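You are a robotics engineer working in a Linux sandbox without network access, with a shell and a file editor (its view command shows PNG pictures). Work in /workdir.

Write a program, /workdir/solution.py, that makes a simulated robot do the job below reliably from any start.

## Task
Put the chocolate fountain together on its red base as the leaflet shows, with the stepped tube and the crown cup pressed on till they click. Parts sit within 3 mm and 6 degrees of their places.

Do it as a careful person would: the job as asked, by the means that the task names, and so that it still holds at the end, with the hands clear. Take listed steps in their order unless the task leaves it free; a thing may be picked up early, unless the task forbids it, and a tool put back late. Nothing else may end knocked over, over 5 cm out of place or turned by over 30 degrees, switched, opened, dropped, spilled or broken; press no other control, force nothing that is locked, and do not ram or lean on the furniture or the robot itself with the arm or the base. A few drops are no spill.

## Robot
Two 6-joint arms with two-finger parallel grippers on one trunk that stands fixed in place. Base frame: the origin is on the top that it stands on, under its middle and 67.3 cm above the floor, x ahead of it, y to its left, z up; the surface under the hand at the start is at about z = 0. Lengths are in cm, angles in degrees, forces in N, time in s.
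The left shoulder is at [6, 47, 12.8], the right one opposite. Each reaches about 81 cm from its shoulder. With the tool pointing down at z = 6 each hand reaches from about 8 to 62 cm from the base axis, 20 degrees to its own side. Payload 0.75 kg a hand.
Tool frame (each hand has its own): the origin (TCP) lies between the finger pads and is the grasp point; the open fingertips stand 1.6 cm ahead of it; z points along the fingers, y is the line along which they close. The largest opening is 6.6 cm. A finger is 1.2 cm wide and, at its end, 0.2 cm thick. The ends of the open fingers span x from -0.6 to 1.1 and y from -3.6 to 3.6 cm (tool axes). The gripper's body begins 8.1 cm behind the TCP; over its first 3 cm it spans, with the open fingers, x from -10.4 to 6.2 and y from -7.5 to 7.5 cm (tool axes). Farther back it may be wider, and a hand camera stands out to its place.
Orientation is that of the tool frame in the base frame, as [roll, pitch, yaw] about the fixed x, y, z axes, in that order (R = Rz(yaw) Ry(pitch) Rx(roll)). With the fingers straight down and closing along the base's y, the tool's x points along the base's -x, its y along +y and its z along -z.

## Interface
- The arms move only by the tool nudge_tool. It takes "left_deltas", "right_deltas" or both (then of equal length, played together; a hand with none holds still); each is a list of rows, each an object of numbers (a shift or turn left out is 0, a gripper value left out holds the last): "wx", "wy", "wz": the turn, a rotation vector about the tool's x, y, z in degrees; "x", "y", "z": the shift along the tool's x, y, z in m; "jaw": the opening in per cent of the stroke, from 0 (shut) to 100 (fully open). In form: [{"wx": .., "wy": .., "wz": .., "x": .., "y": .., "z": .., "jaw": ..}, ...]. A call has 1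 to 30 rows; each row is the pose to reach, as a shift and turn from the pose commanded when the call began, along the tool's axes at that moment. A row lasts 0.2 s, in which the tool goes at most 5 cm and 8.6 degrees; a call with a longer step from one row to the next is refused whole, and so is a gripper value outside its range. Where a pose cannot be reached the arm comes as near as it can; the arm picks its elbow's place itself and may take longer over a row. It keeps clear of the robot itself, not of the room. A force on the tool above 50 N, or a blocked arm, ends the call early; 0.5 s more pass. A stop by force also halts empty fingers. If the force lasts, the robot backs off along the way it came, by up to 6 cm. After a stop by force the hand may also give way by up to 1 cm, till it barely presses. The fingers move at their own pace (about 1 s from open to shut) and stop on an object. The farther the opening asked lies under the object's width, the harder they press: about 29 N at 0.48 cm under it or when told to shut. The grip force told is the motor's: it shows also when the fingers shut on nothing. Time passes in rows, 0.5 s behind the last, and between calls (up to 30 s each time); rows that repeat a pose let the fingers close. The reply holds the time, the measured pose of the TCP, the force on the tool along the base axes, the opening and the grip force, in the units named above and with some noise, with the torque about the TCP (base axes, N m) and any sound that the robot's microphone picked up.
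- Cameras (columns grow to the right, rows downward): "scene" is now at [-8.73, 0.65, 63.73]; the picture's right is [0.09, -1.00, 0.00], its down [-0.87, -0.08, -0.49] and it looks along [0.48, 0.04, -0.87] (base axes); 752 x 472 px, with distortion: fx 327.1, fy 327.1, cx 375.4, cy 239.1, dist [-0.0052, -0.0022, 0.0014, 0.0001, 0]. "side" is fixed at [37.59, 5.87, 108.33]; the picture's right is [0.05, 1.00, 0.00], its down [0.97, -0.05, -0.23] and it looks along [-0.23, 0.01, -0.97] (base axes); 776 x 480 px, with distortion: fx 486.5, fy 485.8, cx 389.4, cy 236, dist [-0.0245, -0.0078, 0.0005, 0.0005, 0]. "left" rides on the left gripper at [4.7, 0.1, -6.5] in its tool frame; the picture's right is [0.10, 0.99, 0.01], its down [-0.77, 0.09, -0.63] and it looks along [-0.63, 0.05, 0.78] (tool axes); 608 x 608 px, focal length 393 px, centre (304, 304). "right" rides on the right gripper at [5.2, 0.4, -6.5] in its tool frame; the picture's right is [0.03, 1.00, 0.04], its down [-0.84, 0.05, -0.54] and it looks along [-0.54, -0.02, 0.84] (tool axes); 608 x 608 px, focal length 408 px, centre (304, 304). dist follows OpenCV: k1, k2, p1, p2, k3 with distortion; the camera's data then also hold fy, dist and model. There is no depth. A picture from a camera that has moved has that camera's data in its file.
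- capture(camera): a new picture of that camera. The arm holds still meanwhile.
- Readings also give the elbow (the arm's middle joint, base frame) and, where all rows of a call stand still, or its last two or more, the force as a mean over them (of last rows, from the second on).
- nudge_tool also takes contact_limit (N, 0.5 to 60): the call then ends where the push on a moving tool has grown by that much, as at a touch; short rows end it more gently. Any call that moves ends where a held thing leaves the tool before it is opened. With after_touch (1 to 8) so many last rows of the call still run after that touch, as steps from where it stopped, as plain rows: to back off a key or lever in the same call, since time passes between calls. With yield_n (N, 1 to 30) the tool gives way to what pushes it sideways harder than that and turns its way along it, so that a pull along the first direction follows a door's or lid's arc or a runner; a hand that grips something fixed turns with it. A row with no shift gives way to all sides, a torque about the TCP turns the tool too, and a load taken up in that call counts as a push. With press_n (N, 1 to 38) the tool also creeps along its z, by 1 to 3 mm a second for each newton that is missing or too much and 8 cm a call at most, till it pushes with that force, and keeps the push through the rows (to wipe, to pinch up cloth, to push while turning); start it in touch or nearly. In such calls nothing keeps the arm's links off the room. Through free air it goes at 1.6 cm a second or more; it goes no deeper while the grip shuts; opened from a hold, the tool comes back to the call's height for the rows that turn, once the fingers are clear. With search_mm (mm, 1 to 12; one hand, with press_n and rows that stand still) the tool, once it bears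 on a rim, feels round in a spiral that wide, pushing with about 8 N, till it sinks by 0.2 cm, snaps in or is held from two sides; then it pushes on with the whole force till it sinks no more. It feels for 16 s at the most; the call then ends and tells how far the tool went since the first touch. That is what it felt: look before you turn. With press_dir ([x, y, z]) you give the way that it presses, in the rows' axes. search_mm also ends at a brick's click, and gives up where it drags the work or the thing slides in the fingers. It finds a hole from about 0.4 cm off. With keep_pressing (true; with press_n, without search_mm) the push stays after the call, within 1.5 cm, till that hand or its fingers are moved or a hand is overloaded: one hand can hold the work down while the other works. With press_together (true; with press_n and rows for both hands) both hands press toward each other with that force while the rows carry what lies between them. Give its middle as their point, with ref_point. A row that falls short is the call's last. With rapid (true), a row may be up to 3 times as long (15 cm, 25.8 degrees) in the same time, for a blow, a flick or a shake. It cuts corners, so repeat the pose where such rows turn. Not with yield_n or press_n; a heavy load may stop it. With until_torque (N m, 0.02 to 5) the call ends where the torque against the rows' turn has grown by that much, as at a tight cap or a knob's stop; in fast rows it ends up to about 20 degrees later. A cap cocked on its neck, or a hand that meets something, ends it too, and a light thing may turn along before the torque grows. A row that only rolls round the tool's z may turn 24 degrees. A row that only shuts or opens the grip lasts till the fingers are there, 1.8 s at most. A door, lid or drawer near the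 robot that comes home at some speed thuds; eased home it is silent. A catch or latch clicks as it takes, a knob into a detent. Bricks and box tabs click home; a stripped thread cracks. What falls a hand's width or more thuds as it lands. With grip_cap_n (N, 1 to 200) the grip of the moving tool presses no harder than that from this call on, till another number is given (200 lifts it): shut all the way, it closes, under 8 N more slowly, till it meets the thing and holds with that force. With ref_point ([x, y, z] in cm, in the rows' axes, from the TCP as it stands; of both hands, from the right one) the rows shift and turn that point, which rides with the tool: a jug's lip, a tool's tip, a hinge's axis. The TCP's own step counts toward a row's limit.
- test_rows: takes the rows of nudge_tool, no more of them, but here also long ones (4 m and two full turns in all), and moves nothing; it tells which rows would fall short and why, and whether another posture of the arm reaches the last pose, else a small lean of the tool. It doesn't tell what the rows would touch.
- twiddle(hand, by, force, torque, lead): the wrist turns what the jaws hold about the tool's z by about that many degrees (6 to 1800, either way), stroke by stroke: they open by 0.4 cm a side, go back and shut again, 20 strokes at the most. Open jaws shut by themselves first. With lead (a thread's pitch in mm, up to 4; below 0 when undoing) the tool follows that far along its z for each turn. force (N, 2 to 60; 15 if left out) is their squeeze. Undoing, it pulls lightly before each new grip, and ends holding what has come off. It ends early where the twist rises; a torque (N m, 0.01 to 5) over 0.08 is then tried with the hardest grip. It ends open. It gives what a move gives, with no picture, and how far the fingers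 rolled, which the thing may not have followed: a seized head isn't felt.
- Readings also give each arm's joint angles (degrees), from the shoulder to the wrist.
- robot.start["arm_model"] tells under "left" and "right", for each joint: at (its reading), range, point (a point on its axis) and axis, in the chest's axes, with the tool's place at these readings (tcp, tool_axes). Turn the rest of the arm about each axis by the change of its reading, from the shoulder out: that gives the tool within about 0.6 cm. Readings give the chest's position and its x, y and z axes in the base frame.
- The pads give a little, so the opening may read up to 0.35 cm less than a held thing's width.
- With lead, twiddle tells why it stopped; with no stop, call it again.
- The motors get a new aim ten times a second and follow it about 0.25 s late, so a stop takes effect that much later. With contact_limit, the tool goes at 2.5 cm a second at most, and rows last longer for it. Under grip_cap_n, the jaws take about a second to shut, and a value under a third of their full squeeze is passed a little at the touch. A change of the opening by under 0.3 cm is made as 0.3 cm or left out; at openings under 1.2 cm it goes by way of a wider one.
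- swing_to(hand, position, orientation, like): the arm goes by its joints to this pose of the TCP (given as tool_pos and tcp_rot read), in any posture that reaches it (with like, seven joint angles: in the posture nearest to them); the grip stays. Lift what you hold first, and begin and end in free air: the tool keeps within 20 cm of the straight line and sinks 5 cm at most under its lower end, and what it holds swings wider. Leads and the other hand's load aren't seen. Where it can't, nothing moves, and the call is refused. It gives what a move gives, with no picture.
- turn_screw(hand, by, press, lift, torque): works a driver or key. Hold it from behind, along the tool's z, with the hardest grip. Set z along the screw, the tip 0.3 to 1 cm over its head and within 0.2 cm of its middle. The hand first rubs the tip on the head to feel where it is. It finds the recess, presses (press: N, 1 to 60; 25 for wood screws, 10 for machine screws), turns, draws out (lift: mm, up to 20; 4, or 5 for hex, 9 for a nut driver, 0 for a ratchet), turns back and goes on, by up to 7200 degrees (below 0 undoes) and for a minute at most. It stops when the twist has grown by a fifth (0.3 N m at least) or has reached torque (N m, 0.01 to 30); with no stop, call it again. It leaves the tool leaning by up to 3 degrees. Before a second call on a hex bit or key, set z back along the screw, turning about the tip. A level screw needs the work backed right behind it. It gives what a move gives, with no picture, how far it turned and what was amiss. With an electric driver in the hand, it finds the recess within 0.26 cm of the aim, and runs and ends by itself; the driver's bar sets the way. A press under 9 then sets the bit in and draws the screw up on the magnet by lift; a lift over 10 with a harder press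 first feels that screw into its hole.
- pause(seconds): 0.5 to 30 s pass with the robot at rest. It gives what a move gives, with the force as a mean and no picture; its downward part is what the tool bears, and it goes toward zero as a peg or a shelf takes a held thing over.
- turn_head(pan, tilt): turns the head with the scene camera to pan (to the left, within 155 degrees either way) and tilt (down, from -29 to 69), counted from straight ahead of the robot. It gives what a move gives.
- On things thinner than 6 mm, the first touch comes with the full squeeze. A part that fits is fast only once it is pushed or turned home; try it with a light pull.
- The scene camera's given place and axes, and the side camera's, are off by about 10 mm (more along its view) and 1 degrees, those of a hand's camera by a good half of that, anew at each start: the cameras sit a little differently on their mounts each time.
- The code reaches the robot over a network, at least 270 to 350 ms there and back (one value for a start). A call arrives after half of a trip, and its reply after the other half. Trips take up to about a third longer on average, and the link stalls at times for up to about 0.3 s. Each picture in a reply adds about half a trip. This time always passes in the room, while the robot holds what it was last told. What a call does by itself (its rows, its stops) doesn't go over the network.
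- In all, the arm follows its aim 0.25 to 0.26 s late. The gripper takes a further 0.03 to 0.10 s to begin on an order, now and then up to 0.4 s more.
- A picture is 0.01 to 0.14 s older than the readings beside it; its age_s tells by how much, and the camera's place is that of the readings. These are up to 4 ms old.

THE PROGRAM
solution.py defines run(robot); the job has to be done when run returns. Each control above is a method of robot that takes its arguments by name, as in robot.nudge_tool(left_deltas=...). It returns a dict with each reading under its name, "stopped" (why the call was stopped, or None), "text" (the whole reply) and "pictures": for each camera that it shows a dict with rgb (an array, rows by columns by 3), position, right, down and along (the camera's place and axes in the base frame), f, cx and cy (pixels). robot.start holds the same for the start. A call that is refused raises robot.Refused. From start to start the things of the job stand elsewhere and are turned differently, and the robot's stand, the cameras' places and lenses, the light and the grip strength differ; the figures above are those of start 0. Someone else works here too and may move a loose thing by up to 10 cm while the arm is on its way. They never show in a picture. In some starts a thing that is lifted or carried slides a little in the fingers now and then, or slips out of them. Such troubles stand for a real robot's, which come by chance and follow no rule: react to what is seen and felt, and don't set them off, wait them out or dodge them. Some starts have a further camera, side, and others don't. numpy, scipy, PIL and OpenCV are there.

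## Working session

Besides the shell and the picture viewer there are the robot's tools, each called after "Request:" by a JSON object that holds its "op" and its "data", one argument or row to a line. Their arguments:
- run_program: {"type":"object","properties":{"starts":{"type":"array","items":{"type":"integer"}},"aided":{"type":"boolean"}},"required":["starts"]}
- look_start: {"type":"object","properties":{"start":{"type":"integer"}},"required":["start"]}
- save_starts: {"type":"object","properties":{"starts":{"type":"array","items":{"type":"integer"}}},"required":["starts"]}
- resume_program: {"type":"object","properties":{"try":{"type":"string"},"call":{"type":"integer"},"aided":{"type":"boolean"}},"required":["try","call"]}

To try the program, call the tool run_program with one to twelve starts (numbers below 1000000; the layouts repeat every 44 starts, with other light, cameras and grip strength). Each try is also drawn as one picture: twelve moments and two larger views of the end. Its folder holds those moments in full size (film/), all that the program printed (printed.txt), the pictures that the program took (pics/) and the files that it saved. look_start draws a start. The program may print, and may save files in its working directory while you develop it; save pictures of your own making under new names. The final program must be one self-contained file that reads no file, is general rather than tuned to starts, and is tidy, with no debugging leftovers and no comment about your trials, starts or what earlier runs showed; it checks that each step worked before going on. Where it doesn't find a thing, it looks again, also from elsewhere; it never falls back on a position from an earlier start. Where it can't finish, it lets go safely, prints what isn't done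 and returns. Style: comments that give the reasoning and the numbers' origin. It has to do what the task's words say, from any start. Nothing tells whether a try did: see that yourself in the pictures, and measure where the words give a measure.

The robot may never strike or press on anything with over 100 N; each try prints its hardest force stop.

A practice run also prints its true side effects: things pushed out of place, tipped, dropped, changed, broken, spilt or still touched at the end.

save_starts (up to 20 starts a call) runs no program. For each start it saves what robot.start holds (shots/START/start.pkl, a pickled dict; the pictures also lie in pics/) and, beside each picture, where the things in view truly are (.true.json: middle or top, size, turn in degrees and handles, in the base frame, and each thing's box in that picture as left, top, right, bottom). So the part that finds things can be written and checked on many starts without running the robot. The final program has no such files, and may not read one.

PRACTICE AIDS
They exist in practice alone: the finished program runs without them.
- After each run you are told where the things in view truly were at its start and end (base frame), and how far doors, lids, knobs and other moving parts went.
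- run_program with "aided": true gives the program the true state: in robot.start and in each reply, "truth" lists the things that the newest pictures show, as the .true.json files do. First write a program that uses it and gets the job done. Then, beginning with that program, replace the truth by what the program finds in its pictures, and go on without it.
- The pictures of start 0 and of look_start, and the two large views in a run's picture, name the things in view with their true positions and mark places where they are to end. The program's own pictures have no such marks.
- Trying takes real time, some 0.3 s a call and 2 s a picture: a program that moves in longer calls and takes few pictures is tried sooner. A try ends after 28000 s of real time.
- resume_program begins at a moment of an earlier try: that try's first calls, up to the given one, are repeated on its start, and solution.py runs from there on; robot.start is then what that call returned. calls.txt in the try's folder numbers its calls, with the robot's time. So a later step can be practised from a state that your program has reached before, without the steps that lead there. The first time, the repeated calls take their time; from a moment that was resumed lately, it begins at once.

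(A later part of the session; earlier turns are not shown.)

View /workdir/runs/030_start327/film.png

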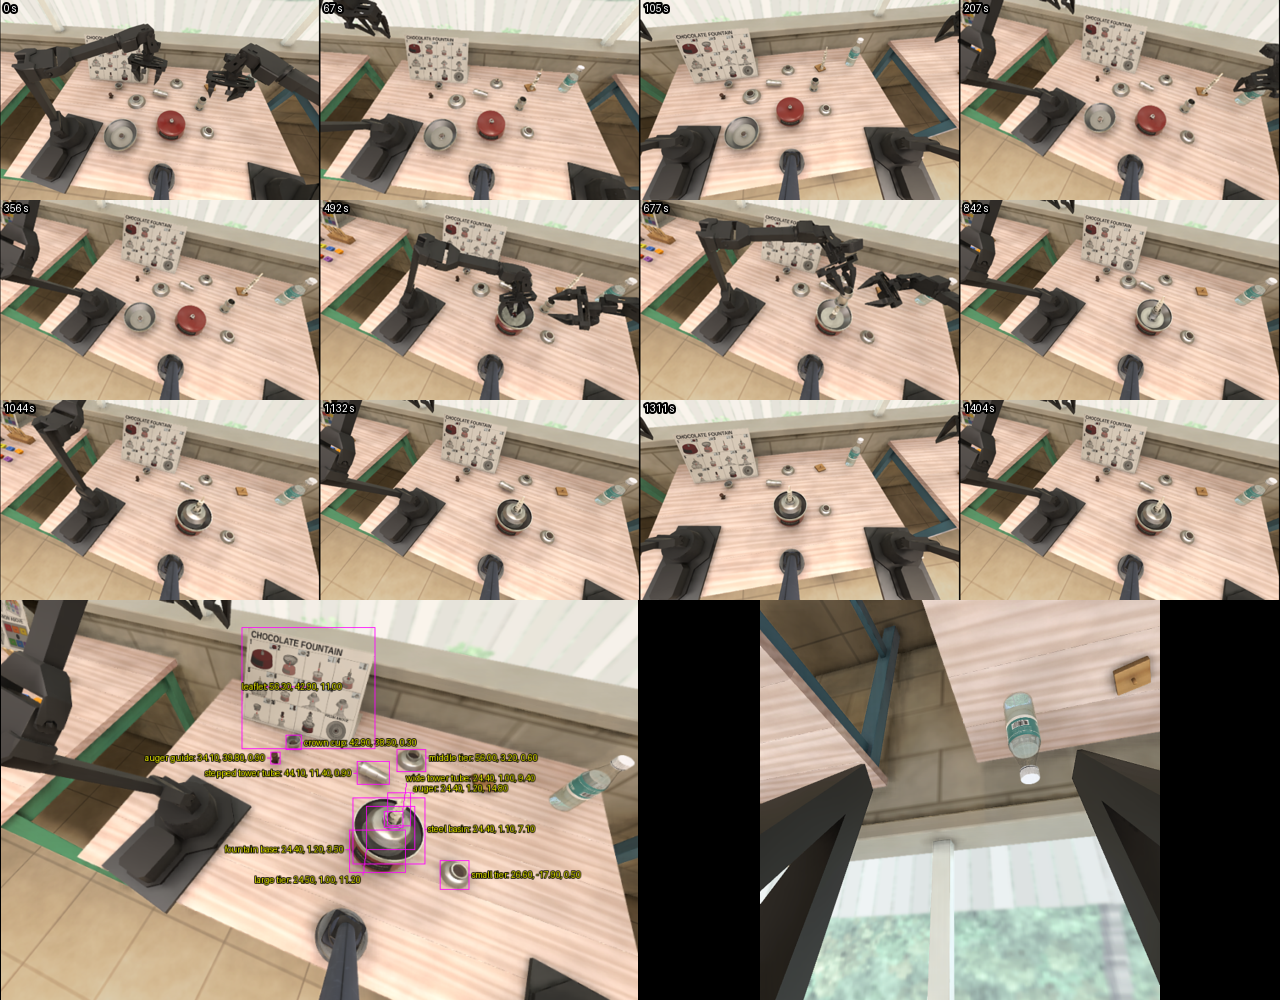

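```bash
cd /workdir && sed -n 420,850p solution.py
```

```text
def blur(image, sigma):
    return cv2.GaussianBlur(np.float32(image), (0, 0), sigma)


class View:
    """A picture, the chain of its camera, and maps of its edges."""

    def __init__(self, picture, chain):
        self.rgb, self.chain = picture["rgb"], chain
        self.focal = np.array([picture["f"], picture.get("fy", picture["f"])])
        self.centre = np.array([picture["cx"], picture["cy"]]) - 0.5
        self.dist = picture.get("dist")
        self.range = np.zeros(self.rgb.shape[:2], np.uint8)  # how far each pixel sees before something hides the rest
        self.range[4:-4, 4:-4] = 255
        # Contrast is counted relative to brightness, and against a floor that rises with the picture's grain.
        smooth = blur(self.rgb, 0.8)
        level = blur(self.rgb, 2.0) + 25
        dx, dy = (cv2.Sobel(smooth, -1, *order) / (8 * level) for order in ((1, 0), (0, 1)))
        xx, yy, xy = (blur(term.mean(2), 0.6) for term in (dx * dx, dy * dy, dx * dy))
        slope = np.sqrt(xx + yy)
        self.floor = 0.005 + np.percentile(slope[::4, ::4], 30)
        ridge = np.maximum(slope - 0.8 * blur(slope, 2.5), 0) ** 2
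        strength = ridge / (ridge + (0.5 * self.floor) ** 2)
        # An edge's direction is kept as a vector at twice its angle, which is blind to its sign, and in hundredths,
        # so that the many views of a survey take little memory.
        field = np.dstack([xx - yy, 2 * xy]) * (100 * strength / (xx + yy + 1e-9))[..., None]
        self.field, self.soft_field = np.int8(field.round()), np.int8(blur(field, 0.9).round())

    def pixels(self, points):
        """Projects points that are given in the camera's frame."""
        flat = points[..., :2] / np.maximum(points[..., 2:], 0.3)
        if self.dist is not None:
            k1, k2, p1, p2, k3 = self.dist
            r2 = np.minimum((flat * flat).sum(-1, keepdims=True), 3)
            flat = flat * (1 + r2 * (k1 + r2 * (k2 + r2 * k3)) + 2 * (flat @ [p2, p1])[..., None]) + r2 * [p2, p1]
        return flat * self.focal + self.centre

    def project(self, solid, points, tangents):
        """Pixels and unit normals of a shape's edge points; `solid` leads from the shape to the camera."""
        pixels = self.pixels(apply(solid, points))
        along = self.pixels(apply(solid, points + 0.01 * tangents)) - pixels
        return pixels, along[..., ::-1] * [1, -1] / (norm(along, axis=-1, keepdims=True) + 1e-12)

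    @staticmethod
    def at(image, pixels):
        column = np.clip(pixels[..., 0] + 0.5, 0, image.shape[1] - 1).astype(int)
        row = np.clip(pixels[..., 1] + 0.5, 0, image.shape[0] - 1).astype(int)
        return image.reshape(-1, *image.shape[2:]).take(row * image.shape[1] + column, 0)

    def agreement(self, field, pixels, normals):
        """Near 1 on an edge that runs the expected way, and 0 on average elsewhere."""
        edge, (x, y) = self.at(field, pixels), np.moveaxis(np.float32(normals), -1, 0)
        return (edge[..., 0] * (x * x - y * y) + edge[..., 1] * (2 * x * y)) / 100

    @property
    def clear(self):
        return np.uint8(self.range == 255)

    def shows(self, points):
        return (points[:, Z] > 2) & (points[:, Z] < self.at(self.range, self.pixels(points)))

    def cover(self, corners):
        """Marks as hidden what lies behind a convex block, given in the camera's frame."""
        if corners[:, Z].max() > 1:
            hull = cv2.convexHull(np.clip(self.pixels(corners), -5000, 5000).astype(np.int32))
            block, depth = np.full_like(self.range, 255), max(int(corners[:, Z].min()), 0)
            cv2.fillConvexPoly(block, hull, depth)
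            cv2.polylines(block, [hull], True, depth, 7)
            self.range = np.minimum(self.range, block)

    def offsets(self, pixels, normals, slack):
        """For each point, the way along its normal to the edge within about `slack` pixels, and a weight."""
        steps = np.arange(-2 * round(3 * slack + 3), 2 * round(3 * slack + 3) + 1) / 2
        sideways = np.arange(-2, 3)[:, None, None] * (normals[:, ::-1] * [1, -1])[:, None, None]
        grid = pixels[:, None, None] + steps[:, None] * normals[:, None, None] + sideways
        cut = cv2.remap(np.float32(self.rgb), np.float32(grid).reshape(len(pixels), -1, 2), None, cv2.INTER_LINEAR,
                        borderMode=cv2.BORDER_REPLICATE).reshape(len(pixels), 5, -1, 3).mean(1)
        change = ndimage.gaussian_filter1d(cut, 1.3, 1, order=1) / (cut.mean(1, keepdims=True) + 25)
        slope = 2 * np.sqrt((change ** 2).mean(2))
        ridge = np.maximum(slope - 0.6 * ndimage.gaussian_filter1d(slope, 5, 1), 0)[:, 1:-1] ** 2
        before, here, after = slope[:, :-2], slope[:, 1:-1], slope[:, 2:]
        peak = (here > before) & (here >= after)
        place = steps[1:-1] + peak * 0.25 * (before - after) / np.minimum(before - 2 * here + after, -1e-9)
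        vote = peak * ridge / (ridge + self.floor ** 2) * np.exp(-0.5 * (place / slack) ** 2)
        total = vote.sum(1)
        return (vote * place).sum(1) / (total + 1e-9), total / (total + 0.25)

    def motion(self, pose, stretch, points):
        """How edge points move in the picture as their shape is shifted, turned and sized: (n, 2, 8)."""
        local = points * np.diag(stretch)[:3]
        nudges = [*np.eye(3), *(np.cross(axis, local) for axis in np.eye(3)), points * [1, 1, 0], points * UP]
        pixels = self.pixels(apply(pose, local))
        return np.stack([self.pixels(apply(pose, local + 1e-4 * nudge)) - pixels for nudge in nudges], -1) / 1e-4


def camera_pose(picture):
    pose = shift(picture["position"])
    pose[:3, :3] = Rotation.from_matrix(np.c_[picture["right"], picture["down"], picture["along"]]).as_matrix()
    return pose


def best_guess(view, pixels, normals, motion, cov):
    """The change within `cov` that lays most of an outline on edges, found by narrowing random trials."""
    values, vectors = np.linalg.eigh(cov)
    root = vectors * np.sqrt(np.maximum(values, 0))
    every = max(1, len(pixels) // 90)
    pixels, normals, motion = pixels[::every], normals[::every], motion[::every]
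    _, reach, modes = np.linalg.svd((motion @ root).reshape(-1, len(cov)) / np.sqrt(len(pixels)), full_matrices=False)
    if reach[0] < 0.6:
        return np.zeros(len(cov))
    modes, reach = root @ modes[reach > 0.3].T, reach[reach > 0.3]
    effect = (motion @ modes).reshape(-1, len(reach)).T.astype(np.float32)
    dice = np.random.default_rng(0)
    trials = 1.2 * dice.standard_normal((int(np.clip(300 * reach[0], 500, 5000)), len(reach)))
    for step in (4, 3, 2, 1.4, 1, 0.6, 0):
        moved = pixels.astype(np.float32) + (trials.astype(np.float32) @ effect).reshape(len(trials), -1, 2)
        score = view.agreement(view.soft_field, moved, normals).mean(1) - 0.006 * (trials ** 2).sum(1)
        best = trials[np.argsort(-score)[:20]]
        scatter = dice.standard_normal((480, len(reach))) * np.minimum(step / reach, 0.2 * step)
        trials = np.vstack([best, np.tile(best, (24, 1)) + scatter])
    return modes @ trials[0]


class Fit:
    """A part's outline matched to one picture. `score` is the share of it that lies on edges (None if too little
    of it is in sight); `accept` passes what the match tells on to the belief."""

    def __init__(self, view, part, others):
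        self.view, self.part, self.others, self.belief = view, part, others, part.belief
        self.mean, self.cov, self.score = self.belief.mean, self.belief.cov, None
        if not self.draw():
            return
        cross = self.cov @ self.slopes.T
        prior = self.slopes @ cross
        guess = best_guess(view, self.pixels, self.normals, self.motion, prior)
        self.mean = self.mean + cross @ np.linalg.lstsq(prior, guess, rcond=1e-10)[0]
        for slack in (1.5, 1.2, 1.0, 0.8, 0.8, 0.8):
            if not self.draw(anew=slack > 1):
                return
            self.refine(slack)
        self.draw(anew=False)
        self.score = float(view.agreement(view.field, self.pixels, self.normals).mean())

    def draw(self, anew=True):
        belief, view, shape = self.belief, self.view, self.part.shape
        pose, self.slopes = belief.relative(self.part.chain(), view.chain, self.mean)
        stretch = belief.stretch(self.mean)
        if anew:
            eye = inv(pose @ stretch)[:3, 3]
            four_pixels = 4 * norm(eye - UP * shape.height / 2) / view.focal[0]
            points, tangents = shape.lines(eye, min(four_pixels, shape.radius / 6))
            in_camera = apply(pose @ stretch, points)
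            facing = ~shape.hides(eye, points)
            shown = facing & view.shows(in_camera)
            camera = belief.pose(view.chain, self.mean)
            for other in self.others:
                into = inv(belief.pose(other.chain(), self.mean) @ stretch) @ camera
                shown[shown] = ~other.shape.hides(into[:3, 3], apply(into, in_camera[shown]))
            if shown.sum() < max(14, 0.25 * facing.sum()):
                return False
            self.points, self.tangents = points[shown], tangents[shown]
        self.pixels, self.normals = view.project(pose @ stretch, self.points, self.tangents)
        self.motion = view.motion(pose, stretch, self.points)
        self.motion[..., 3 + Z] *= self.part.keyed
        return True

    def refine(self, slack):
        offset, trust = self.view.offsets(self.pixels, self.normals, slack)
        rows = np.einsum("nij,ni->nj", self.motion, self.normals)
        trust *= min(1, EDGE_COUNT / max(trust.sum(), 1)) / EDGE_NOISE ** 2
        weighted, shared = rows.T * trust, self.normals.T * trust
        weighted -= weighted @ self.normals @ inv(shared @ self.normals + np.eye(2) / OUTLINE_NOISE ** 2) @ shared
        so_far = rows @ self.slopes @ (self.mean - self.belief.mean)
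        self.mean, self.cov = self.belief.corrected(self.slopes, weighted @ rows, weighted @ (offset + so_far))

    @property
    def good(self):
        return self.score is not None and self.score > self.part.match

    def accept(self):
        self.belief.mean, self.belief.cov = self.mean, self.cov


def true_mount(view, mount, opening):
    """Where a hand's camera really sits, from the outline of its fingers; also how well that outline matched."""
    points, tangents = [], []
    for corners in on_both_fingers(FINGER_EDGE, opening):
        for first, last, count in zip(corners, corners[1:], (24, 10, 30)):
            points.append(np.linspace(first, last, count + 2)[1:-1])
            tangents.append(np.tile(last - first, (count, 1)))
    points, tangents = np.vstack(points), np.vstack(tangents)
    spread = np.array([0.45, 0.45, 0.7, 0.007, 0.007, 0.007])  # the stated error of a hand camera's data
    # The fingers are nearly black, so a first, coarse match goes to the outline of all that is dark.
    bright = blur(view.rgb.max(2), 1.2)
    dark = cv2.morphologyEx(np.uint8(bright < 0.42 * np.percentile(bright, 70)), cv2.MORPH_OPEN, np.ones((5, 5)))
    stencil = View({"rgb": blur(np.dstack([200.0 * dark] * 3), 1), "f": view.focal[0], "cx": view.centre[0] + 0.5,
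                    "cy": view.centre[1] + 0.5}, None)
    fault = np.zeros(6)
    for slack in (25, 18, 12, 8, 5, 3, 2, 1.5, 1, 0.8, 0.8, 0.8):
        pixels, normals = view.project(inv(mount @ rigid(fault)), points, tangents)
        offset, trust = (stencil if slack > 2 else view).offsets(pixels, normals, slack)
        inside = view.at(stencil.clear, pixels)
        moved = [view.pixels(apply(inv(mount @ rigid(fault + 1e-5 * axis)), points)) for axis in np.eye(6)]
        rows = ((np.array(moved) - pixels) * normals).sum(-1) / 1e-5
        weighted = rows * trust * inside / min(slack, 5) ** 2
        fault += np.linalg.solve(weighted @ rows.T + np.diag(spread ** -2), weighted @ offset - fault / spread ** 2)
    return mount @ rigid(fault), (trust * inside).sum() / inside.sum()


# -------------------------------------------------------------------------------------------------- arms

STROKE = 6.65  # opening at 100 per cent
SLOP = [0.03] * 3 + [0.0012] * 3  # what the faults of the links leave unexplained at the tool
CREEP = [0.03, 0.06, 0.03, 0.008, 0.02, 0.01]  # by how much a part shifts and turns in the fingers in one move
GIVE = np.array([0.25, 0.25, 0.25, 0.7, 0.3, 7.0])  # measured degrees by which each joint yields to 1 N m


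class Arm:
    """One arm: where its tool truly is, and moves that allow for the friction in its joints."""

    def __init__(self, robot, side, belief, readings):
        self.robot, self.side, self.belief, self.readings = robot, side, belief, readings
        # The arm's foot stands some millimetres off; each joint's zero is off, the wrist's by degrees.
        self.faults = []
        for axis, zero in zip(JOINT_AXES, (0.7, 0.5, 0.6, 2.0, 2.0, 2.0)):
            spread = np.array([0.05] * 3 + [0.001] * 3 if self.faults else [0.35, 0.35, 0.15, 0.003, 0.003, 0])
            spread[3 + axis] = np.radians(zero)
            self.faults.append(belief.add(spread))
        self.slop = belief.add(SLOP)
        self.mount_fault = belief.add([0.02] * 3 + [0.002] * 3)
        self.joints = self.read_joints()
        self.mount = inv(forward(side, self.joints)) @ camera_pose(readings["pictures"][side])
        self.aim = self.joints - self.friction(self.joints)[0]  # rows count from the robot's aim, which it doesn't tell
        self.stick = np.zeros(6)  # where each joint's aim lies in its band of friction, from -1 to 1
        self.grip = None  # the grip in which it holds a part
        self.heard_snap = False

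    def read(self, name):
        return np.array(self.readings[f"{self.side}_{name}"], float)

    @property
    def opening(self):
        return float(self.read("opening"))

    @property
    def held(self):
        return self.grip and self.grip.part

    def read_joints(self):
        """The joint angles, worked out from the tool's pose, which is read more finely than they are."""
        rough = (np.delete(self.read("joint angles"), 2) - JOINT_ZERO) * JOINT_SIGN[self.side]
        tool = shift(self.read("tool_pos"))
        tool[:3, :3] = Rotation.from_euler("xyz", self.read("tcp_rot"), degrees=True).as_matrix()
        fine = inverse(self.side, tool)
        return fine if abs(fine - rough).max() < 2 else rough

    def chain(self, joints=None):
        parts = links(self.side, self.joints if joints is None else joints)
        return [item for pair in zip(parts, self.faults) for item in pair] + [FLANGE, self.slop]

    def camera_chain(self):
        return self.chain() + [self.mount_fault, self.mount]

    @property
    def pose(self):
        return self.belief.pose(self.chain())

    @property
    def posture(self):
        """The true joint angles."""
        zeros = [self.belief.mean[block][3 + axis] for block, axis in zip(self.faults, JOINT_AXES)]
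        return self.joints + np.degrees(zeros)

    @property
    def in_hand(self):
        return inv(self.pose) @ self.held.pose

    @property
    def load(self):
        """Balls that cover what the hand holds, in tool axes."""
        return moved_balls(self.in_hand, part_balls(self.held)) if self.held else None

    def solve(self, tool, near):
        """Joint angles that truly bring the tool to a pose, worked out from the posture `near`."""
        joints = near
        for _ in range(4):
            fault = inv(self.belief.pose(self.chain(joints))) @ forward(self.side, joints)
            joints = inverse(self.side, tool @ fault)
            if np.isnan(joints).any():
                break
        if leeway(joints) < 0.5:
            raise Trouble(f"the {self.side} arm does not reach there")
        return joints

    def friction(self, joints):
        """How far each joint sags from its aim, and how far the aim has to lead for it to move. Both were
        measured in slow steps up and down; the shoulder's grow with the torque that it bears."""
        elbow, tool = skeleton(self.side, np.r_[0, joints[1:]])
        out = np.array([elbow[X], (tool @ inv(FLANGE))[X, 3], tool[X, 3]]) - SHOULDER[self.side][X]
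        torque = out @ [0.117, 0.112, 0.039]
        return (np.array([0, 0.08 + 0.113 * torque, 0.48, 0, 0.12, 0]),
                np.array([0.11, 0.3 + 0.055 * abs(torque), 0.45, 0.2, 0.28, 0.2]))

    def lead(self):
        """How far each joint's aim lies beyond what sag and friction take up. This is what pushes on things."""
        sag, band = self.friction(self.joints)
        return self.aim - self.joints + sag - 0.8 * self.stick * band

    def note(self, reply):
        self.readings.update(reply)
        before, self.joints = self.joints, self.read_joints()
        self.belief.renew(self.slop, SLOP, keep=np.exp(-norm(self.joints - before) / 60))
        self.heard_snap |= any(sound in str(reply.get("heard")) for sound in ("snap", "click"))
        amiss = reply["stopped"] or next((reply[key] for key in reply if "out of reach" in key), None)
        if amiss:  # the robot then aims at where the arm stands
            self.aim, self.stick = self.joints.copy(), np.zeros(6)
        if self.held:
            part = self.held
            self.belief.loosen(part.block, CREEP)
            if "left the tool" in str(amiss) or self.opening < max(0.4 * self.grip.width, self.grip.width - 0.8):
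                self.grip = None
                part.forget()
                raise Trouble(f"the {part.name} has left the fingers")
        if amiss:
            raise Trouble(f"the {self.side} arm stopped short: {amiss}")

    def send(self, aims, opening=None, **options):
        """Plays a list of joint aims as rows; steps too long for a row (5 cm, 8.6 degrees) are halved."""
        waiting, aims = list(aims), [self.aim]
        while waiting:
            step = six_of(inv(forward(self.side, aims[-1])) @ forward(self.side, waiting[0]))
            if norm(step[:3]) > 4.8 or np.degrees(norm(step[3:])) > 8.3:
                waiting.insert(0, (aims[-1] + waiting[0]) / 2)
            else:
                aims.append(waiting.pop(0))
        for first in range(1, len(aims), 30):
            batch, rows = aims[first:first + 30], []
            for aim in batch:
                step = six_of(inv(forward(self.side, self.aim)) @ forward(self.side, aim))
                values = np.r_[step[:3] / 100, np.degrees(step[3:])].tolist()
                rows.append(dict(zip(("x", "y", "z", "wx", "wy", "wz"), values)))
                if opening is not None:
                    rows[-1]["jaw"] = float(np.clip(100 * opening / STROKE, 0, 100))
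            try:
                reply = self.robot.nudge_tool(**{f"{self.side}_deltas": rows}, **options)
            except self.robot.Refused as refusal:
                raise Trouble(f"the {self.side} arm refused a move: {refusal}") from None
            self.aim = batch[-1].copy()
            self.note(reply)

    def set_jaws(self, opening, **options):
        self.send([self.aim], opening, **options)

    def follow(self, path):
        """Leads the joints through a list of angles. Each aim runs ahead by the joint's friction; on a change of
        direction only most of the band is crossed, since falling short is mended more easily than overshooting."""
        start, last, lead, stick, aims = self.joints, self.joints, self.lead(), self.stick, []
        for joints in path:
            stick = np.where(abs(joints - last) > 0.04, np.sign(joints - last), stick)
            sag, band = self.friction(joints)
            aims.append(joints + lead - sag + 0.8 * stick * band)
            last = joints
        pushed = np.clip(self.stick + (aims[-1] - self.aim) / (0.8 * band), -1, 1)
        self.send(aims)
        self.stick = np.where(abs(self.joints - start) > 0.04, stick, pushed)

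    def sweep(self, route, pace):
        """Goes from posture to posture by the joints, in rows of about `pace` cm, setting off and ending gently."""
        path = []
        for first, last in zip([self.joints] + route, route):
            count = int(norm((last - first) * SWEEP) / pace) + 1
            path += [first + (last - first) * share for share in np.r_[(np.arange(count) + 0.5) / count, 1]]
        self.follow(path)
        self.aim -= self.lead() / 3  # in free air nothing is pushed, so a lead shows that the aim is reckoned wrong

    def line(self, tool, pace):
        """Joint angles along the straight way to a pose, `pace` cm (or 2 * pace degrees) apart."""
        start = self.pose
        way = six_of(inv(start) @ tool)
        count = int(max(norm(way[:3]), np.degrees(norm(way[3:])) / 2) / pace) + 1
        path = [self.joints]
        for share in np.arange(1, count + 1) / count:
            path.append(self.solve(start @ rigid(way * share), path[-1]))
        return path[1:]

    def glide(self, tool, pace=2.0):
        self.follow(self.line(tool, pace))

    def settle(self, tool, within, point=np.zeros(3), tries=6):
        """Corrects until a point of the tool is `within` its place sideways, and within twice that in height."""
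        for _ in range(tries):
            if norm(self.read("wrist_force")) > 15:  # more than friction shows as, so the hand bears on something
                self.relax()
                break
            miss = apply(self.pose, point) - apply(tool, point)
            if norm(miss * [1, 1, 0.5]) < within:
                break
            self.glide(tool, 0.8)

    def press_home(self, point):
        """Presses straight down with a point of the tool, ever harder, until it clicks or the point slides off. Each
        joint's aim moves by as much as that joint yields, so the hand stays put and doesn't push the tower aside."""
        heights = apply(forward(self.side, self.joints + 0.01 * np.eye(7, 6)), point)[:, Z]
        levers = (heights[-1] - heights[:6]) / np.radians(0.01) / 100
        with suppress(Trouble):  # a stop ends the push, and the click tells whether it was enough
            for _ in range(14):
                sunk = heights[-1] - apply(forward(self.side, self.joints), point)[Z]
                # A push fit takes up to about 28 N, friction hides some more, and the robot stops at 50.
                if self.heard_snap or sunk > 0.9 or self.read("wrist_force")[Z] > 40:
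                    break
                self.send([self.aim + 4 * GIVE * levers] * 2)
        self.relax()

    def relax(self):
        """Takes all push off the tool, so that nothing springs away when the fingers open."""
        self.send([self.joints - self.friction(self.joints)[0]])
        self.stick = np.zeros(6)

    def open_jaws(self, opening):
        with suppress(Trouble):  # opened under load, the robot eases the arm and tells of that as of a stop
            self.set_jaws(opening)

    def let_go(self, opening, back):
        """Opens the fingers and draws them back."""
        self.grip, self.heard_snap = None, False
        self.open_jaws(opening)
        self.glide(self.pose @ lift(-back), 1.0)
```

```bash
cd /workdir && sed -n 850,1280p solution.py
```

```text
# ---------------------------------------------------------------------------------------------- free room

# Balls that cover a hand, as x, y, z in tool axes and radius. A finger's y counts from half the opening.
HAND_BALLS = np.array([[0, 0, -16, 4], [0, 0, -12, 4], [-4, 0, -11, 3], [-8, 0, -10.7, 3], [-9.5, 0, -12.5, 3],
                       [3.5, 0, -8.5, 1.5], [5.2, 0, -7, 1.4], *([0, y, -8.2, 2.8] for y in (-5.4, -1.8, 1.8, 5.4))])
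FINGER_BALLS = np.array([[0.3, 0.6, 0, 0.3], [0, 1.1, -2.4, 1.5], [0, 1.6, -4.6, 2.2]])
# The camera's pole leans back from the origin to the head; each arm has a turret and a box behind it.
FIXED_BALLS = np.vstack([
    np.linspace([0, 0, 4, 3.5], [-15, 0, 60, 2.5], 16), [[0, 0, 0, 6.5], [-13, 0, 65, 8]],
    *(np.array([[0, 0, -9, 9.5], [0, 0, -1, 7.5], [-13, 0, -10, 8.5]]) + [*at, 0] for at in SHOULDER.values())])
FEET = [box([-16, y - 13, 0], [18, y + 13, 1.5]) for _, y, _ in SHOULDER.values()]  # of the arms, and of the pole
FEET.append(np.vstack([ring(9, 0, 12), ring(7.5, 9, 12)]))
# Points on the arms' mounting plates, raised by the margin at which the robot stops itself.
PLATES = np.vstack([np.mgrid[-4:18:1.5, -10.5:11:1.5, 3:4].reshape(3, -1).T + [0, y, 0]
                    for _, y, _ in SHOULDER.values()])
PARKED = np.array([0.0, -30, -5, 0, 100, 0])  # drawn back and high, out of the other arm's way

Ways = namedtuple("Ways", "ease index postures")


def balls_between(first, last, count, radius):
    centres = np.moveaxis(np.linspace(first, last, count), 0, -2)
    return np.concatenate([centres, np.full(centres.shape[:-1] + (1,), radius)], -1)


def moved_balls(pose, balls):
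    centres = apply(pose, balls[:, :3])
    return np.concatenate([centres, np.broadcast_to(balls[:, 3:], centres.shape[:-1] + (1,))], -1)


def part_balls(part):
    """Balls that cover a part, in its own frame."""
    if part.radius < 2.9:
        return balls_between(UP * part.radius / 2, UP * (part.height - part.radius / 2), 7, part.radius)
    thick = part.height / 2
    return np.c_[ring(part.radius - 0.7 * thick, thick, 12), np.full(12, 1.1 * thick)]


def arm_balls(side, joints, opening, load=None):
    """Balls that cover the upper arm, the forearm and the hand with its load."""
    elbow, tool = skeleton(side, joints)
    fingers = FINGER_BALLS + [0, opening / 2, 0, 0]
    hand = np.vstack([HAND_BALLS, fingers, fingers * [1, -1, 1, 1]] + ([] if load is None else [load]))
    waist, upper = links(side, joints)[:2]
    return (moved_balls(waist @ upper, balls_between(0 * UP, UPPER_ARM[Z] * UP, 6, 5.5)),
            balls_between(elbow, apply(tool, -HAND * UP), 7, 3.8), moved_balls(tool, hand))


def gap(balls, others):
    """The least distance between two sets of balls."""
    one, two = balls[..., :3], others[..., :3]
    square = (one ** 2).sum(-1)[..., None] + (two ** 2).sum(-1)[..., None, :] - 2 * one @ np.swapaxes(two, -1, -2)
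    return (np.sqrt(np.maximum(square, 0)) - balls[..., 3:] - others[..., None, :, 3]).min((-1, -2))


class Room:
    """All that an arm must keep clear of: the table, points on things, and balls on the rest of the robot."""

    FAR = 6.0  # distances beyond this are all the same to the planner

    def __init__(self, side, table, points, balls):
        self.side, self.table, self.tree = side, table, cKDTree(points)
        self.balls = np.vstack([FIXED_BALLS, balls])

    def clearance(self, joints, opening, load=None):
        upper, fore, hand = arm_balls(self.side, joints, opening, load)
        own = np.concatenate([fore, hand], -2)
        things = self.tree.query(own[..., :3], eps=0.05, distance_upper_bound=self.FAR + 4)[0]
        things = (np.minimum(things, own[..., Z] - self.table + 0.5) - own[..., 3]).min(-1)
        itself = gap(hand, np.concatenate([upper, fore[..., :5, :]], -2)) + 1.5
        return np.minimum(np.minimum(things, self.FAR), np.minimum(gap(own, self.balls), itself))

    def ease(self, joints, opening, load=None):
        """How well an arm works in a posture, from 0 (not at all) to 1: it should be clear of things, off its
        end stops, and straight neither in the wrist nor in the elbow, where small moves need large turns."""
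        ease = np.nan_to_num(np.minimum(joints[..., 4] - 12, joints[..., 2] + 68) / 25, nan=-1)
        ease = np.clip(np.minimum(ease, (leeway(joints) - 4) / 15), 0, 1)
        possible = ease > 0
        if possible.any():
            ease[possible] *= np.clip(self.clearance(joints[possible], opening, load) / 2, 0, 1) ** 0.5
        return ease

    def rate(self, ways, opening, liking=1.0):
        """Rates ways (a stack of lists of tool poses); gives those that can be gone, the easiest first."""
        joints = inverse(self.side, ways)
        joints[np.nan_to_num(abs(np.diff(joints, axis=1)), nan=999).max((1, 2), initial=0) > 50] = np.nan
        untwisted = 1 - 0.1 * np.nan_to_num(abs(joints[:, 0, 3:]).sum(-1)) / 360
        ease = self.ease(joints, opening).min(-1) * untwisted * liking
        index = np.argsort(-ease)[:(ease > 0).sum()]
        return Ways(ease[index], index, joints[index])

    def route(self, start, goal, opening, load=None):
        """Postures by which the arm gets from start to goal, with as much air round it as can be had."""
        ends = self.clearance(np.array([start, goal]), opening, load)

        def clear(first, last):
            way = np.linspace(first, last, int(abs((last - first) * SWEEP).max() / 2.5) + 2)
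            # Close to an end that has little air itself, less is asked for.
            away = abs(way[:, None] - [start, goal]).max(-1)
            return (self.clearance(way, opening, load) > np.minimum((ends - 0.5 + away / 15).min(-1), air)).all()

        for air in (4, 2.5, 1.5):
            route = connect(start, goal, clear)
            if route:
                return route
        raise Trouble(f"the {self.side} arm finds no free way")


def connect(start, goal, clear):
    """Grows random branches from both postures until two of them can be joined; None if that doesn't happen."""
    if clear(start, goal):
        return [start, goal]
    dice = np.random.default_rng(0)
    trees = [[start]], [[goal]]
    for scatter in np.geomspace(1.5, 35, 300):
        via = start + np.clip(dice.uniform(-0.3, 1.3), 0, 1) * (goal - start)
        # Drawing the arm back and up is the likeliest way round things; the wrist keeps the hand's slope.
        drawn = dice.uniform(0, min(scatter / 8, 1)) * (PARKED - via)[1:3]
        via = via + np.r_[0, drawn, 0, -drawn.sum() * np.cos(np.radians(via[3])), 0] + scatter * dice.standard_normal(6)
        via = np.clip(via, [-170, -50, -66, -170, 18, -170], JOINT_HIGH - 5)
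        if apply(forward("left", np.r_[0, via[1:]]), -HAND * UP)[X] < SHOULDER["left"][X] + 6:
            continue  # a wrist right over the shoulder leaves the posture undefined
        joined = []
        for tree in trees:
            for branch in sorted(tree, key=lambda way: norm((way[-1] - via) * SWEEP) + 20 * len(way))[:2]:
                if clear(branch[-1], via):
                    tree.append(branch + [via])
                    joined.append(branch)
                    break
        if len(joined) == 2:
            return joined[0] + [via] + joined[1][::-1]
    return None


# ---------------------------------------------------------------------------------------------- work cell

BALL_CORNERS = np.vstack([ring(1, 0, 8), ring(0.7, 0.7, 6), ring(0.7, -0.7, 6), UP, -UP])

Guess = namedtuple("Guess", "bonus support anchor spread tail")  # how likely it seems, and arguments for Part.put
Outcome = namedtuple("Outcome", "match guess middle mean cov")


class Cell:
    """The robot among the things: taking pictures, measuring parts in them, and getting about."""

    def __init__(self, robot):
        self.robot, self.belief, self.readings = robot, Belief(), dict(robot.start)
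        self.arms = {side: Arm(robot, side, self.belief, self.readings) for side in SHOULDER}
        self.parts = {name: Part(name, self.belief) for name in SHAPES}
        self.scene_fault = self.belief.add([0.7, 0.7, 1.3, 0.013, 0.013, 0.013])  # its stated error
        self.clutter = np.zeros((0, 3))  # points on the things that are no parts
        self.bumps = []  # points where a hand was stopped on its way
        self.depth = 0.0  # how far out the table is known to go

    @property
    def table(self):
        return self.belief.mean[self.belief.table][Z]

    def known(self, *without):
        return [part for part in self.parts.values() if part.known and part not in without]

    def tower(self, *without):
        return [part for part in self.known(*without) if part.name == BASE or isinstance(part.support, Part)]

    def other(self, arm):
        return next(other for other in self.arms.values() if other is not arm)

    def look(self, camera, picture=None):
        """A view from a camera, in which all that the robot hides is marked."""
        picture = picture or self.robot.capture(camera=camera)["pictures"][camera]
        carrier = self.arms.get(camera)
        view = View(picture, carrier.camera_chain() if carrier else [camera_pose(picture), self.scene_fault])
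        into_camera = inv(self.belief.pose(view.chain))
        balls = [FIXED_BALLS]
        for arm in self.arms.values():
            fingers, body = hand_blocks(arm.opening)
            for block in fingers if arm is carrier else fingers + body:
                view.cover(apply(into_camera @ arm.pose, block))
            balls += arm_balls(arm.side, arm.joints, arm.opening)[:2]
        for ball in moved_balls(into_camera, np.vstack(balls)):
            if ball[Z] > 3 * ball[3]:
                view.cover(ball[:3] + ball[3] * BALL_CORNERS)
        return view

    def fit(self, view, part):
        return Fit(view, part, self.known(part))

    def measure(self, view, *parts):
        """Corrects the belief by each part that the view shows where it is expected; gives those parts."""
        seen = []
        for part in parts:
            fit = self.fit(view, part)
            if fit.good:
                fit.accept()
                seen.append(part)
        return seen

    def track(self, view, part, block, spread, gain=0.05):
        """Measures a part; True if it is seen. A block of the belief may jump by about `spread`, if that makes the
        match better by `gain`."""
        fit, cov = self.fit(view, part), self.belief.cov
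        if fit.score is not None:
            self.belief.cov = cov.copy()
            self.belief.loosen(block, spread)
            jumped = self.fit(view, part)
            self.belief.cov = cov
            if jumped.good and jumped.score > fit.score + gain:
                fit = jumped
        if fit.good:
            fit.accept()
        return fit.good

    def sight(self, view, part):
        """How well a view should show a part: near and whole is best."""
        skin = apply(inv(self.belief.pose(view.chain)), part.skin)
        return view.shows(skin).mean() ** 3 * view.focal[0] / norm(skin.mean(0))

    def choose(self, part, guesses, views, match):
        """Tries each guess on the four views that show it best. The part is put where the best one leads if that
        reaches `match`, and is forgotten otherwise. Gives the part's middle for each guess, the best first."""
        before, outcomes = (self.belief.mean, self.belief.cov), []
        for guess in guesses:
            self.belief.mean, self.belief.cov = map(np.copy, before)
            part.put(*guess[1:])
            total, weight = 0.0, 0.5 if len(views) > 1 else 1e-9  # of many views, poor sights alone prove little
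            for view in sorted(views, key=lambda view: -self.sight(view, part))[:4]:
                fit = self.fit(view, part)
                if fit.score is not None:
                    fit.accept()
                    total, weight = total + self.sight(view, part) * fit.score, weight + self.sight(view, part)
            outcomes.append(Outcome(total / weight, guess, part.skin.mean(0), self.belief.mean, self.belief.cov))
        outcomes.sort(key=lambda outcome: -outcome.match - outcome.guess.bonus)
        self.belief.mean, self.belief.cov = before
        part.forget()
        if outcomes and outcomes[0].match > match:
            part.put(*outcomes[0].guess[1:])
            self.belief.mean, self.belief.cov = outcomes[0].mean, outcomes[0].cov
        return [outcome.middle for outcome in outcomes]

    def room(self, arm, *without, other_at=None):
        """What is in an arm's way, leaving out some parts."""
        other = self.other(arm)
        points = [part.skin for part in self.known(arm.held, *without)]
        balls = arm_balls(other.side, other.posture if other_at is None else other_at, other.opening, other.load)
        return Room(arm.side, self.table, np.vstack([self.clutter, PLATES, *self.bumps, *points]), np.vstack(balls))

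    def travel(self, arm, goal):
        """Takes an arm through free room to a posture."""
        route = self.room(arm).route(arm.posture, goal, arm.opening, arm.load)
        vias = [np.clip(via + arm.joints - arm.posture, JOINT_LOW + 2, JOINT_HIGH - 2) for via in route[1:-1]]
        end, held = arm.solve(forward(arm.side, goal), goal), arm.held
        try:
            arm.sweep(vias + [end], pace=2.2 if held else 3.5)
        except Trouble:
            if arm.held is held:  # nothing has slipped, so something unseen is in the way
                self.bumps.append(apply(arm.pose, HAND_BALLS[:, :3]))
            raise

    def park(self, arm):
        if abs(arm.posture - PARKED).max() > 8:
            self.travel(arm, PARKED)

    def aim_camera(self, arm, room, target, distance, slope, liking):
        """Aims an arm's camera at a point, as nearly from that distance and slope as the arm can do it with ease;
        `liking` rates the camera's places. False if there is no such place."""
        distances, slopes, headings, rolls = (grid.ravel() for grid in np.meshgrid(
            distance * np.array([1, 1.25, 1.6, 2.1]), np.clip(slope + np.array([-15, 0, 12, 25]), 10, 89),
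            np.arange(0, 360, 15), (0, 180)))
        # The target is put 8 degrees off the picture's middle, on the side away from the fingers.
        cameras = (shift(target) @ turn(Z, headings) @ turn(Y, 90 + slopes) @ lift(-distances) @ turn(Z, 90 + rolls)
                   @ turn(X, -8))
        places = cameras[:, :3, 3]
        sight_lines = np.linspace(target + 10 * (places - target) / distances[:, None], places, 8)
        unobstructed = np.clip(room.tree.query(sight_lines, distance_upper_bound=3)[0].min(0) / 3, 0.2, 1)
        liking = liking(places) * unobstructed * distance / distances / (1 + ((slopes - slope) / 25) ** 2)
        ways = room.rate((cameras @ inv(arm.mount))[:, None], arm.opening, liking)
        if len(ways.ease):
            self.travel(arm, ways.postures[0, 0])
        return len(ways.ease) > 0


# ------------------------------------------------------------------------------------------------ survey

# Cubes of 1 cm over all that the arms reach, up to the height of the tallest thing there, the leaflet.
CUBES = np.moveaxis(np.mgrid[-25:86, -72:76, 0.5:26], 0, -1).astype(np.float32)
BLOCK = 1.4  # height of the drying peg's block, on which the auger may stand
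SILL_HEIGHT, SILL_GAP = 21, 6  # of the wall behind the table, and the least room between it and a part


def disc(radius):
    return cv2.getStructuringElement(cv2.MORPH_ELLIPSE, (2 * radius + 1,) * 2)


def bare_wood(view, camera):
    """The pixels that show the bare table and the heading of its grain; None if the view has too little of it. The
    wood has one tint, and streaks that all run one way; things have edges across them, another tint or no streaks."""
    rows, columns = np.indices(view.clear.shape)
    flat = (np.dstack([columns, rows]) - view.centre) / view.focal
    rays = np.dstack([flat, np.ones(rows.shape)]) @ camera[:3, :3].T
    spots = camera[:2, 3] + rays[..., :2] * camera[Z, 3] / np.maximum(-rays[..., 2:], 1e-3)
    glare = view.rgb.max(2) > 248
    # The wood is learnt from the stretch between the arms, which is mostly bare.
    sample = (abs(spots - [30, 0]) < [22, 50]).all(2) & (view.clear > 0) & ~glare & (rows % 5 + columns % 5 == 0)
    if sample.sum() < 150:
        return None
    smooth = np.log(blur(view.rgb, 1.3) + 25)
    dx, dy = (cv2.Sobel(smooth, -1, *order) / 8 for order in ((1, 0), (0, 1)))

    def change(heading, where=...):
        way = turn(Z, heading)[:3, Y] @ camera[:3, :3]
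        way = way[:2] - way[Z] * flat[where]
        return abs(dx[where] * way[..., :1] + dy[where] * way[..., 1:]).max(-1) / norm(way, axis=-1)

    few = sample.nonzero()
    grain = min(range(-30, 31), key=lambda heading: np.minimum(change(heading, few), 0.02).mean())
    along, across = change(grain), change(grain + 90)
    tint = blur(smooth - smooth.mean(2, keepdims=True), 1.5)
    odd = norm(tint - np.median(tint[few], 0), axis=2)
    plain = ((along < 0.008 + 3 * np.median(along[few])) & (across < 0.03 + 3 * np.median(across[few]))
             & (glare | (odd < 0.06 + 1.5 * np.median(odd[few]))))
    plain = cv2.morphologyEx(np.uint8(plain), cv2.MORPH_CLOSE, disc(1)) & view.clear
    inner = np.float32(cv2.erode(plain, disc(2)))
    usual = np.average((across - along)[few], weights=inner[few] + 1e-9)
    streaked = blur(np.minimum(across - along, 2 * usual) * inner, 7) > 0.25 * usual * blur(inner, 7)
    wood = cv2.morphologyEx(plain & (streaked | glare), cv2.MORPH_OPEN, disc(7))
    patches = ndimage.label(wood)[0]
    wood &= np.bincount(patches.ravel())[patches] > 2500
    return ndimage.binary_dilation(wood, iterations=6, mask=plain), grain  # shadows round things drown the streaks


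def rests(part):
    """The ways in which a part can rest on the table, each as a list of poses with its middle over the origin."""
    skin = apply(part.belief.stretch(), part.shape.skin)
    tipped = turn(Y, np.arange(1.0 if part.name in (BASE, BASIN) else 181.0)) @ lift(-skin[:, Z].mean())
    height = -apply(tipped, skin)[..., Z].min(1)
    for tilt in np.flatnonzero(height == ndimage.minimum_filter1d(height, 15, mode="mirror")):
        yield lift(height[tilt]) @ turn(Z, np.arange(0, 360 if tilt % 180 else 1, 15)) @ tipped[tilt]
    if part.name == AUGER:
        yield [lift(BLOCK * part.belief.stretch()[Z, Z])]


def guesses_at(part, pose, spread, bonus=0.0):
    """Guesses for a part that rests near a pose over the table. The auger's flight may be turned any way."""
    anchor = shift(apply(pose, UP * part.height / 2)) @ turn(Z, bearing(pose[:3, Z]))
    if 10 < lean(pose) < 170:
        spreads, own_axis = [spread, spread, 0.1, 0, 0.02, spread / 5], X
    else:
        spreads, own_axis = [spread, spread, 0.1 if part.name == AUGER else 0.03, 0.005, 0.005, 0], Z
    spreads[3 + own_axis] = 0.4 * part.keyed
    return [Guess(bonus, None, anchor, spreads, inv(anchor) @ pose @ turn(Z, spin)) for spin in part.spins]


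class Survey:
    """Pictures of the table from many sides, and what they tell together: which cubes are filled, and by what."""

    def __init__(self, cell):
        self.cell, self.belief = cell, cell.belief
        self.views, self.woods = [], {}
        self.filled = self.depth = self.on_table = self.footed = None

    def add(self, *views):
        for view in views:
            # The pictures are matched only after the arms have moved on, so each keeps a slop of its own.
            view.chain = view.chain + [self.belief.add(np.multiply(SLOP, 2))]
        self.views += views
        self.align(views, self.cell.known())
        woods = {view: bare_wood(view, self.belief.pose(view.chain)) for view in views}
        self.woods.update({view: wood for view, wood in woods.items() if wood})

    def align(self, views, parts):
        """Corrects views by parts that have been found, the plainest sights first."""
        for view, part in sorted(product(views, parts), key=lambda pair: -self.cell.sight(*pair)):
            self.cell.measure(view, part)

    def count(self):
        """Works out for each cube what share of the views see an unknown thing there, and where the table ends."""
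        votes = np.zeros((2, *CUBES.shape[:3]))
        for view, (wood, _) in self.woods.items():
            into_camera = inv(self.belief.pose(view.chain))
            unexplained = copy(view)
            for known in FEET + [part.skin for part in self.cell.known()]:
                unexplained.cover(apply(into_camera, known))
            pixels = view.pixels(apply(into_camera @ lift(self.cell.table), CUBES))
            seen = view.at(np.where(wood, 2, unexplained.clear), pixels)
            votes += [seen == 1, seen == 2]
        self.filled = (votes[0] + 0.15) / (votes.sum(0) + 0.3)
        plan = CUBES[:, :, 0]
        for part in self.cell.known():
            self.filled[cKDTree(part.skin[:, :2]).query(plan[..., :2])[0] < min(2, part.radius - 0.6)] = 0
        # The table's sides run across its grain. Between the arms' feet and the leaflet both are in plain sight.
        patches = ndimage.label(self.filled[..., 0] < 0.33)[0]
        top = patches == np.bincount(patches[patches > 0]).argmax()
        grain = np.median([grain for _, grain in self.woods.values()])
        self.depth, width, _ = np.moveaxis(apply(turn(Z, -grain), plan), -1, 0)
        right, left = np.percentile(width[top & (abs(plan[..., X] - 30) < 11)], [1, 99])
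        self.on_table = (width > right) & (width < left) & (self.depth > np.percentile(self.depth[top], 0.5))
        self.on_table &= ((plan[..., X] > 13) | (abs(plan[..., Y]) < 38)) & (norm(plan, axis=-1) > 9)  # not on FEET
        self.footed = (self.filled[..., :3].mean(2) > 0.35) & (votes[0, ..., 0] > 1)
        # The wall behind the table is of much the same wood, so only the parts on it prove how deep the table is.
        for part in self.cell.known():
            self.cell.depth = max(self.cell.depth, apply(turn(Z, -grain), part.skin)[:, X].max())

    def clutter(self):
        """Points on the things that are no known parts. They stand on the table, so a column of cubes counts
        only if its foot is filled, and only as far up as it is filled on the whole."""
        self.count()
        heights = np.pad(np.cumsum(self.filled - 0.6, 2), ((0, 0), (0, 0), (1, 0))).argmax(2)
        heights *= self.on_table & self.footed
        heights = np.maximum(heights, SILL_HEIGHT * (self.depth > self.cell.depth + SILL_GAP))
        solid = CUBES[..., Z] < ndimage.grey_opening(heights, 2)[..., None]
        return CUBES[solid & ~ndimage.binary_erosion(solid)] + self.cell.table * UP

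    def candidates(self, part):
        """The resting poses in which a part best fills the filled cubes while those round it are empty."""
        self.count()
        places = np.argwhere((self.filled[..., 1] > 0.4) & self.on_table)
        around = np.mgrid[-14:15, -14:15, :26].reshape(3, -1).T
        filled, dice = np.pad(self.filled, ((0, 14), (0, 14), (0, 0)), constant_values=1), np.random.default_rng(0)
        for poses in rests(part):
            rated, chosen = [], []
            for pose in poses:
                skin = cKDTree(apply(pose @ self.belief.stretch(), part.shape.skin))
                away = skin.query(around + 0.5 * UP, distance_upper_bound=3.5)[0]
                filling = 0
                for sign, zone in ((1, away < 0.6), (-1, (away > 2) & (away < 3.5))):
                    x, y, z = dice.permutation(around[zone])[:300].T
                    filling = filling + sign * filled[places[:, :1] + x, places[:, 1:] + y, z].mean(1)
                rated += [(filling[i], shift(CUBES[(*places[i], 0)] * [1, 1, 0]) @ pose)
                          for i in np.argsort(-filling)[:80]]
            for filling, pose in sorted(rated, key=lambda entry: -entry[0]):
```

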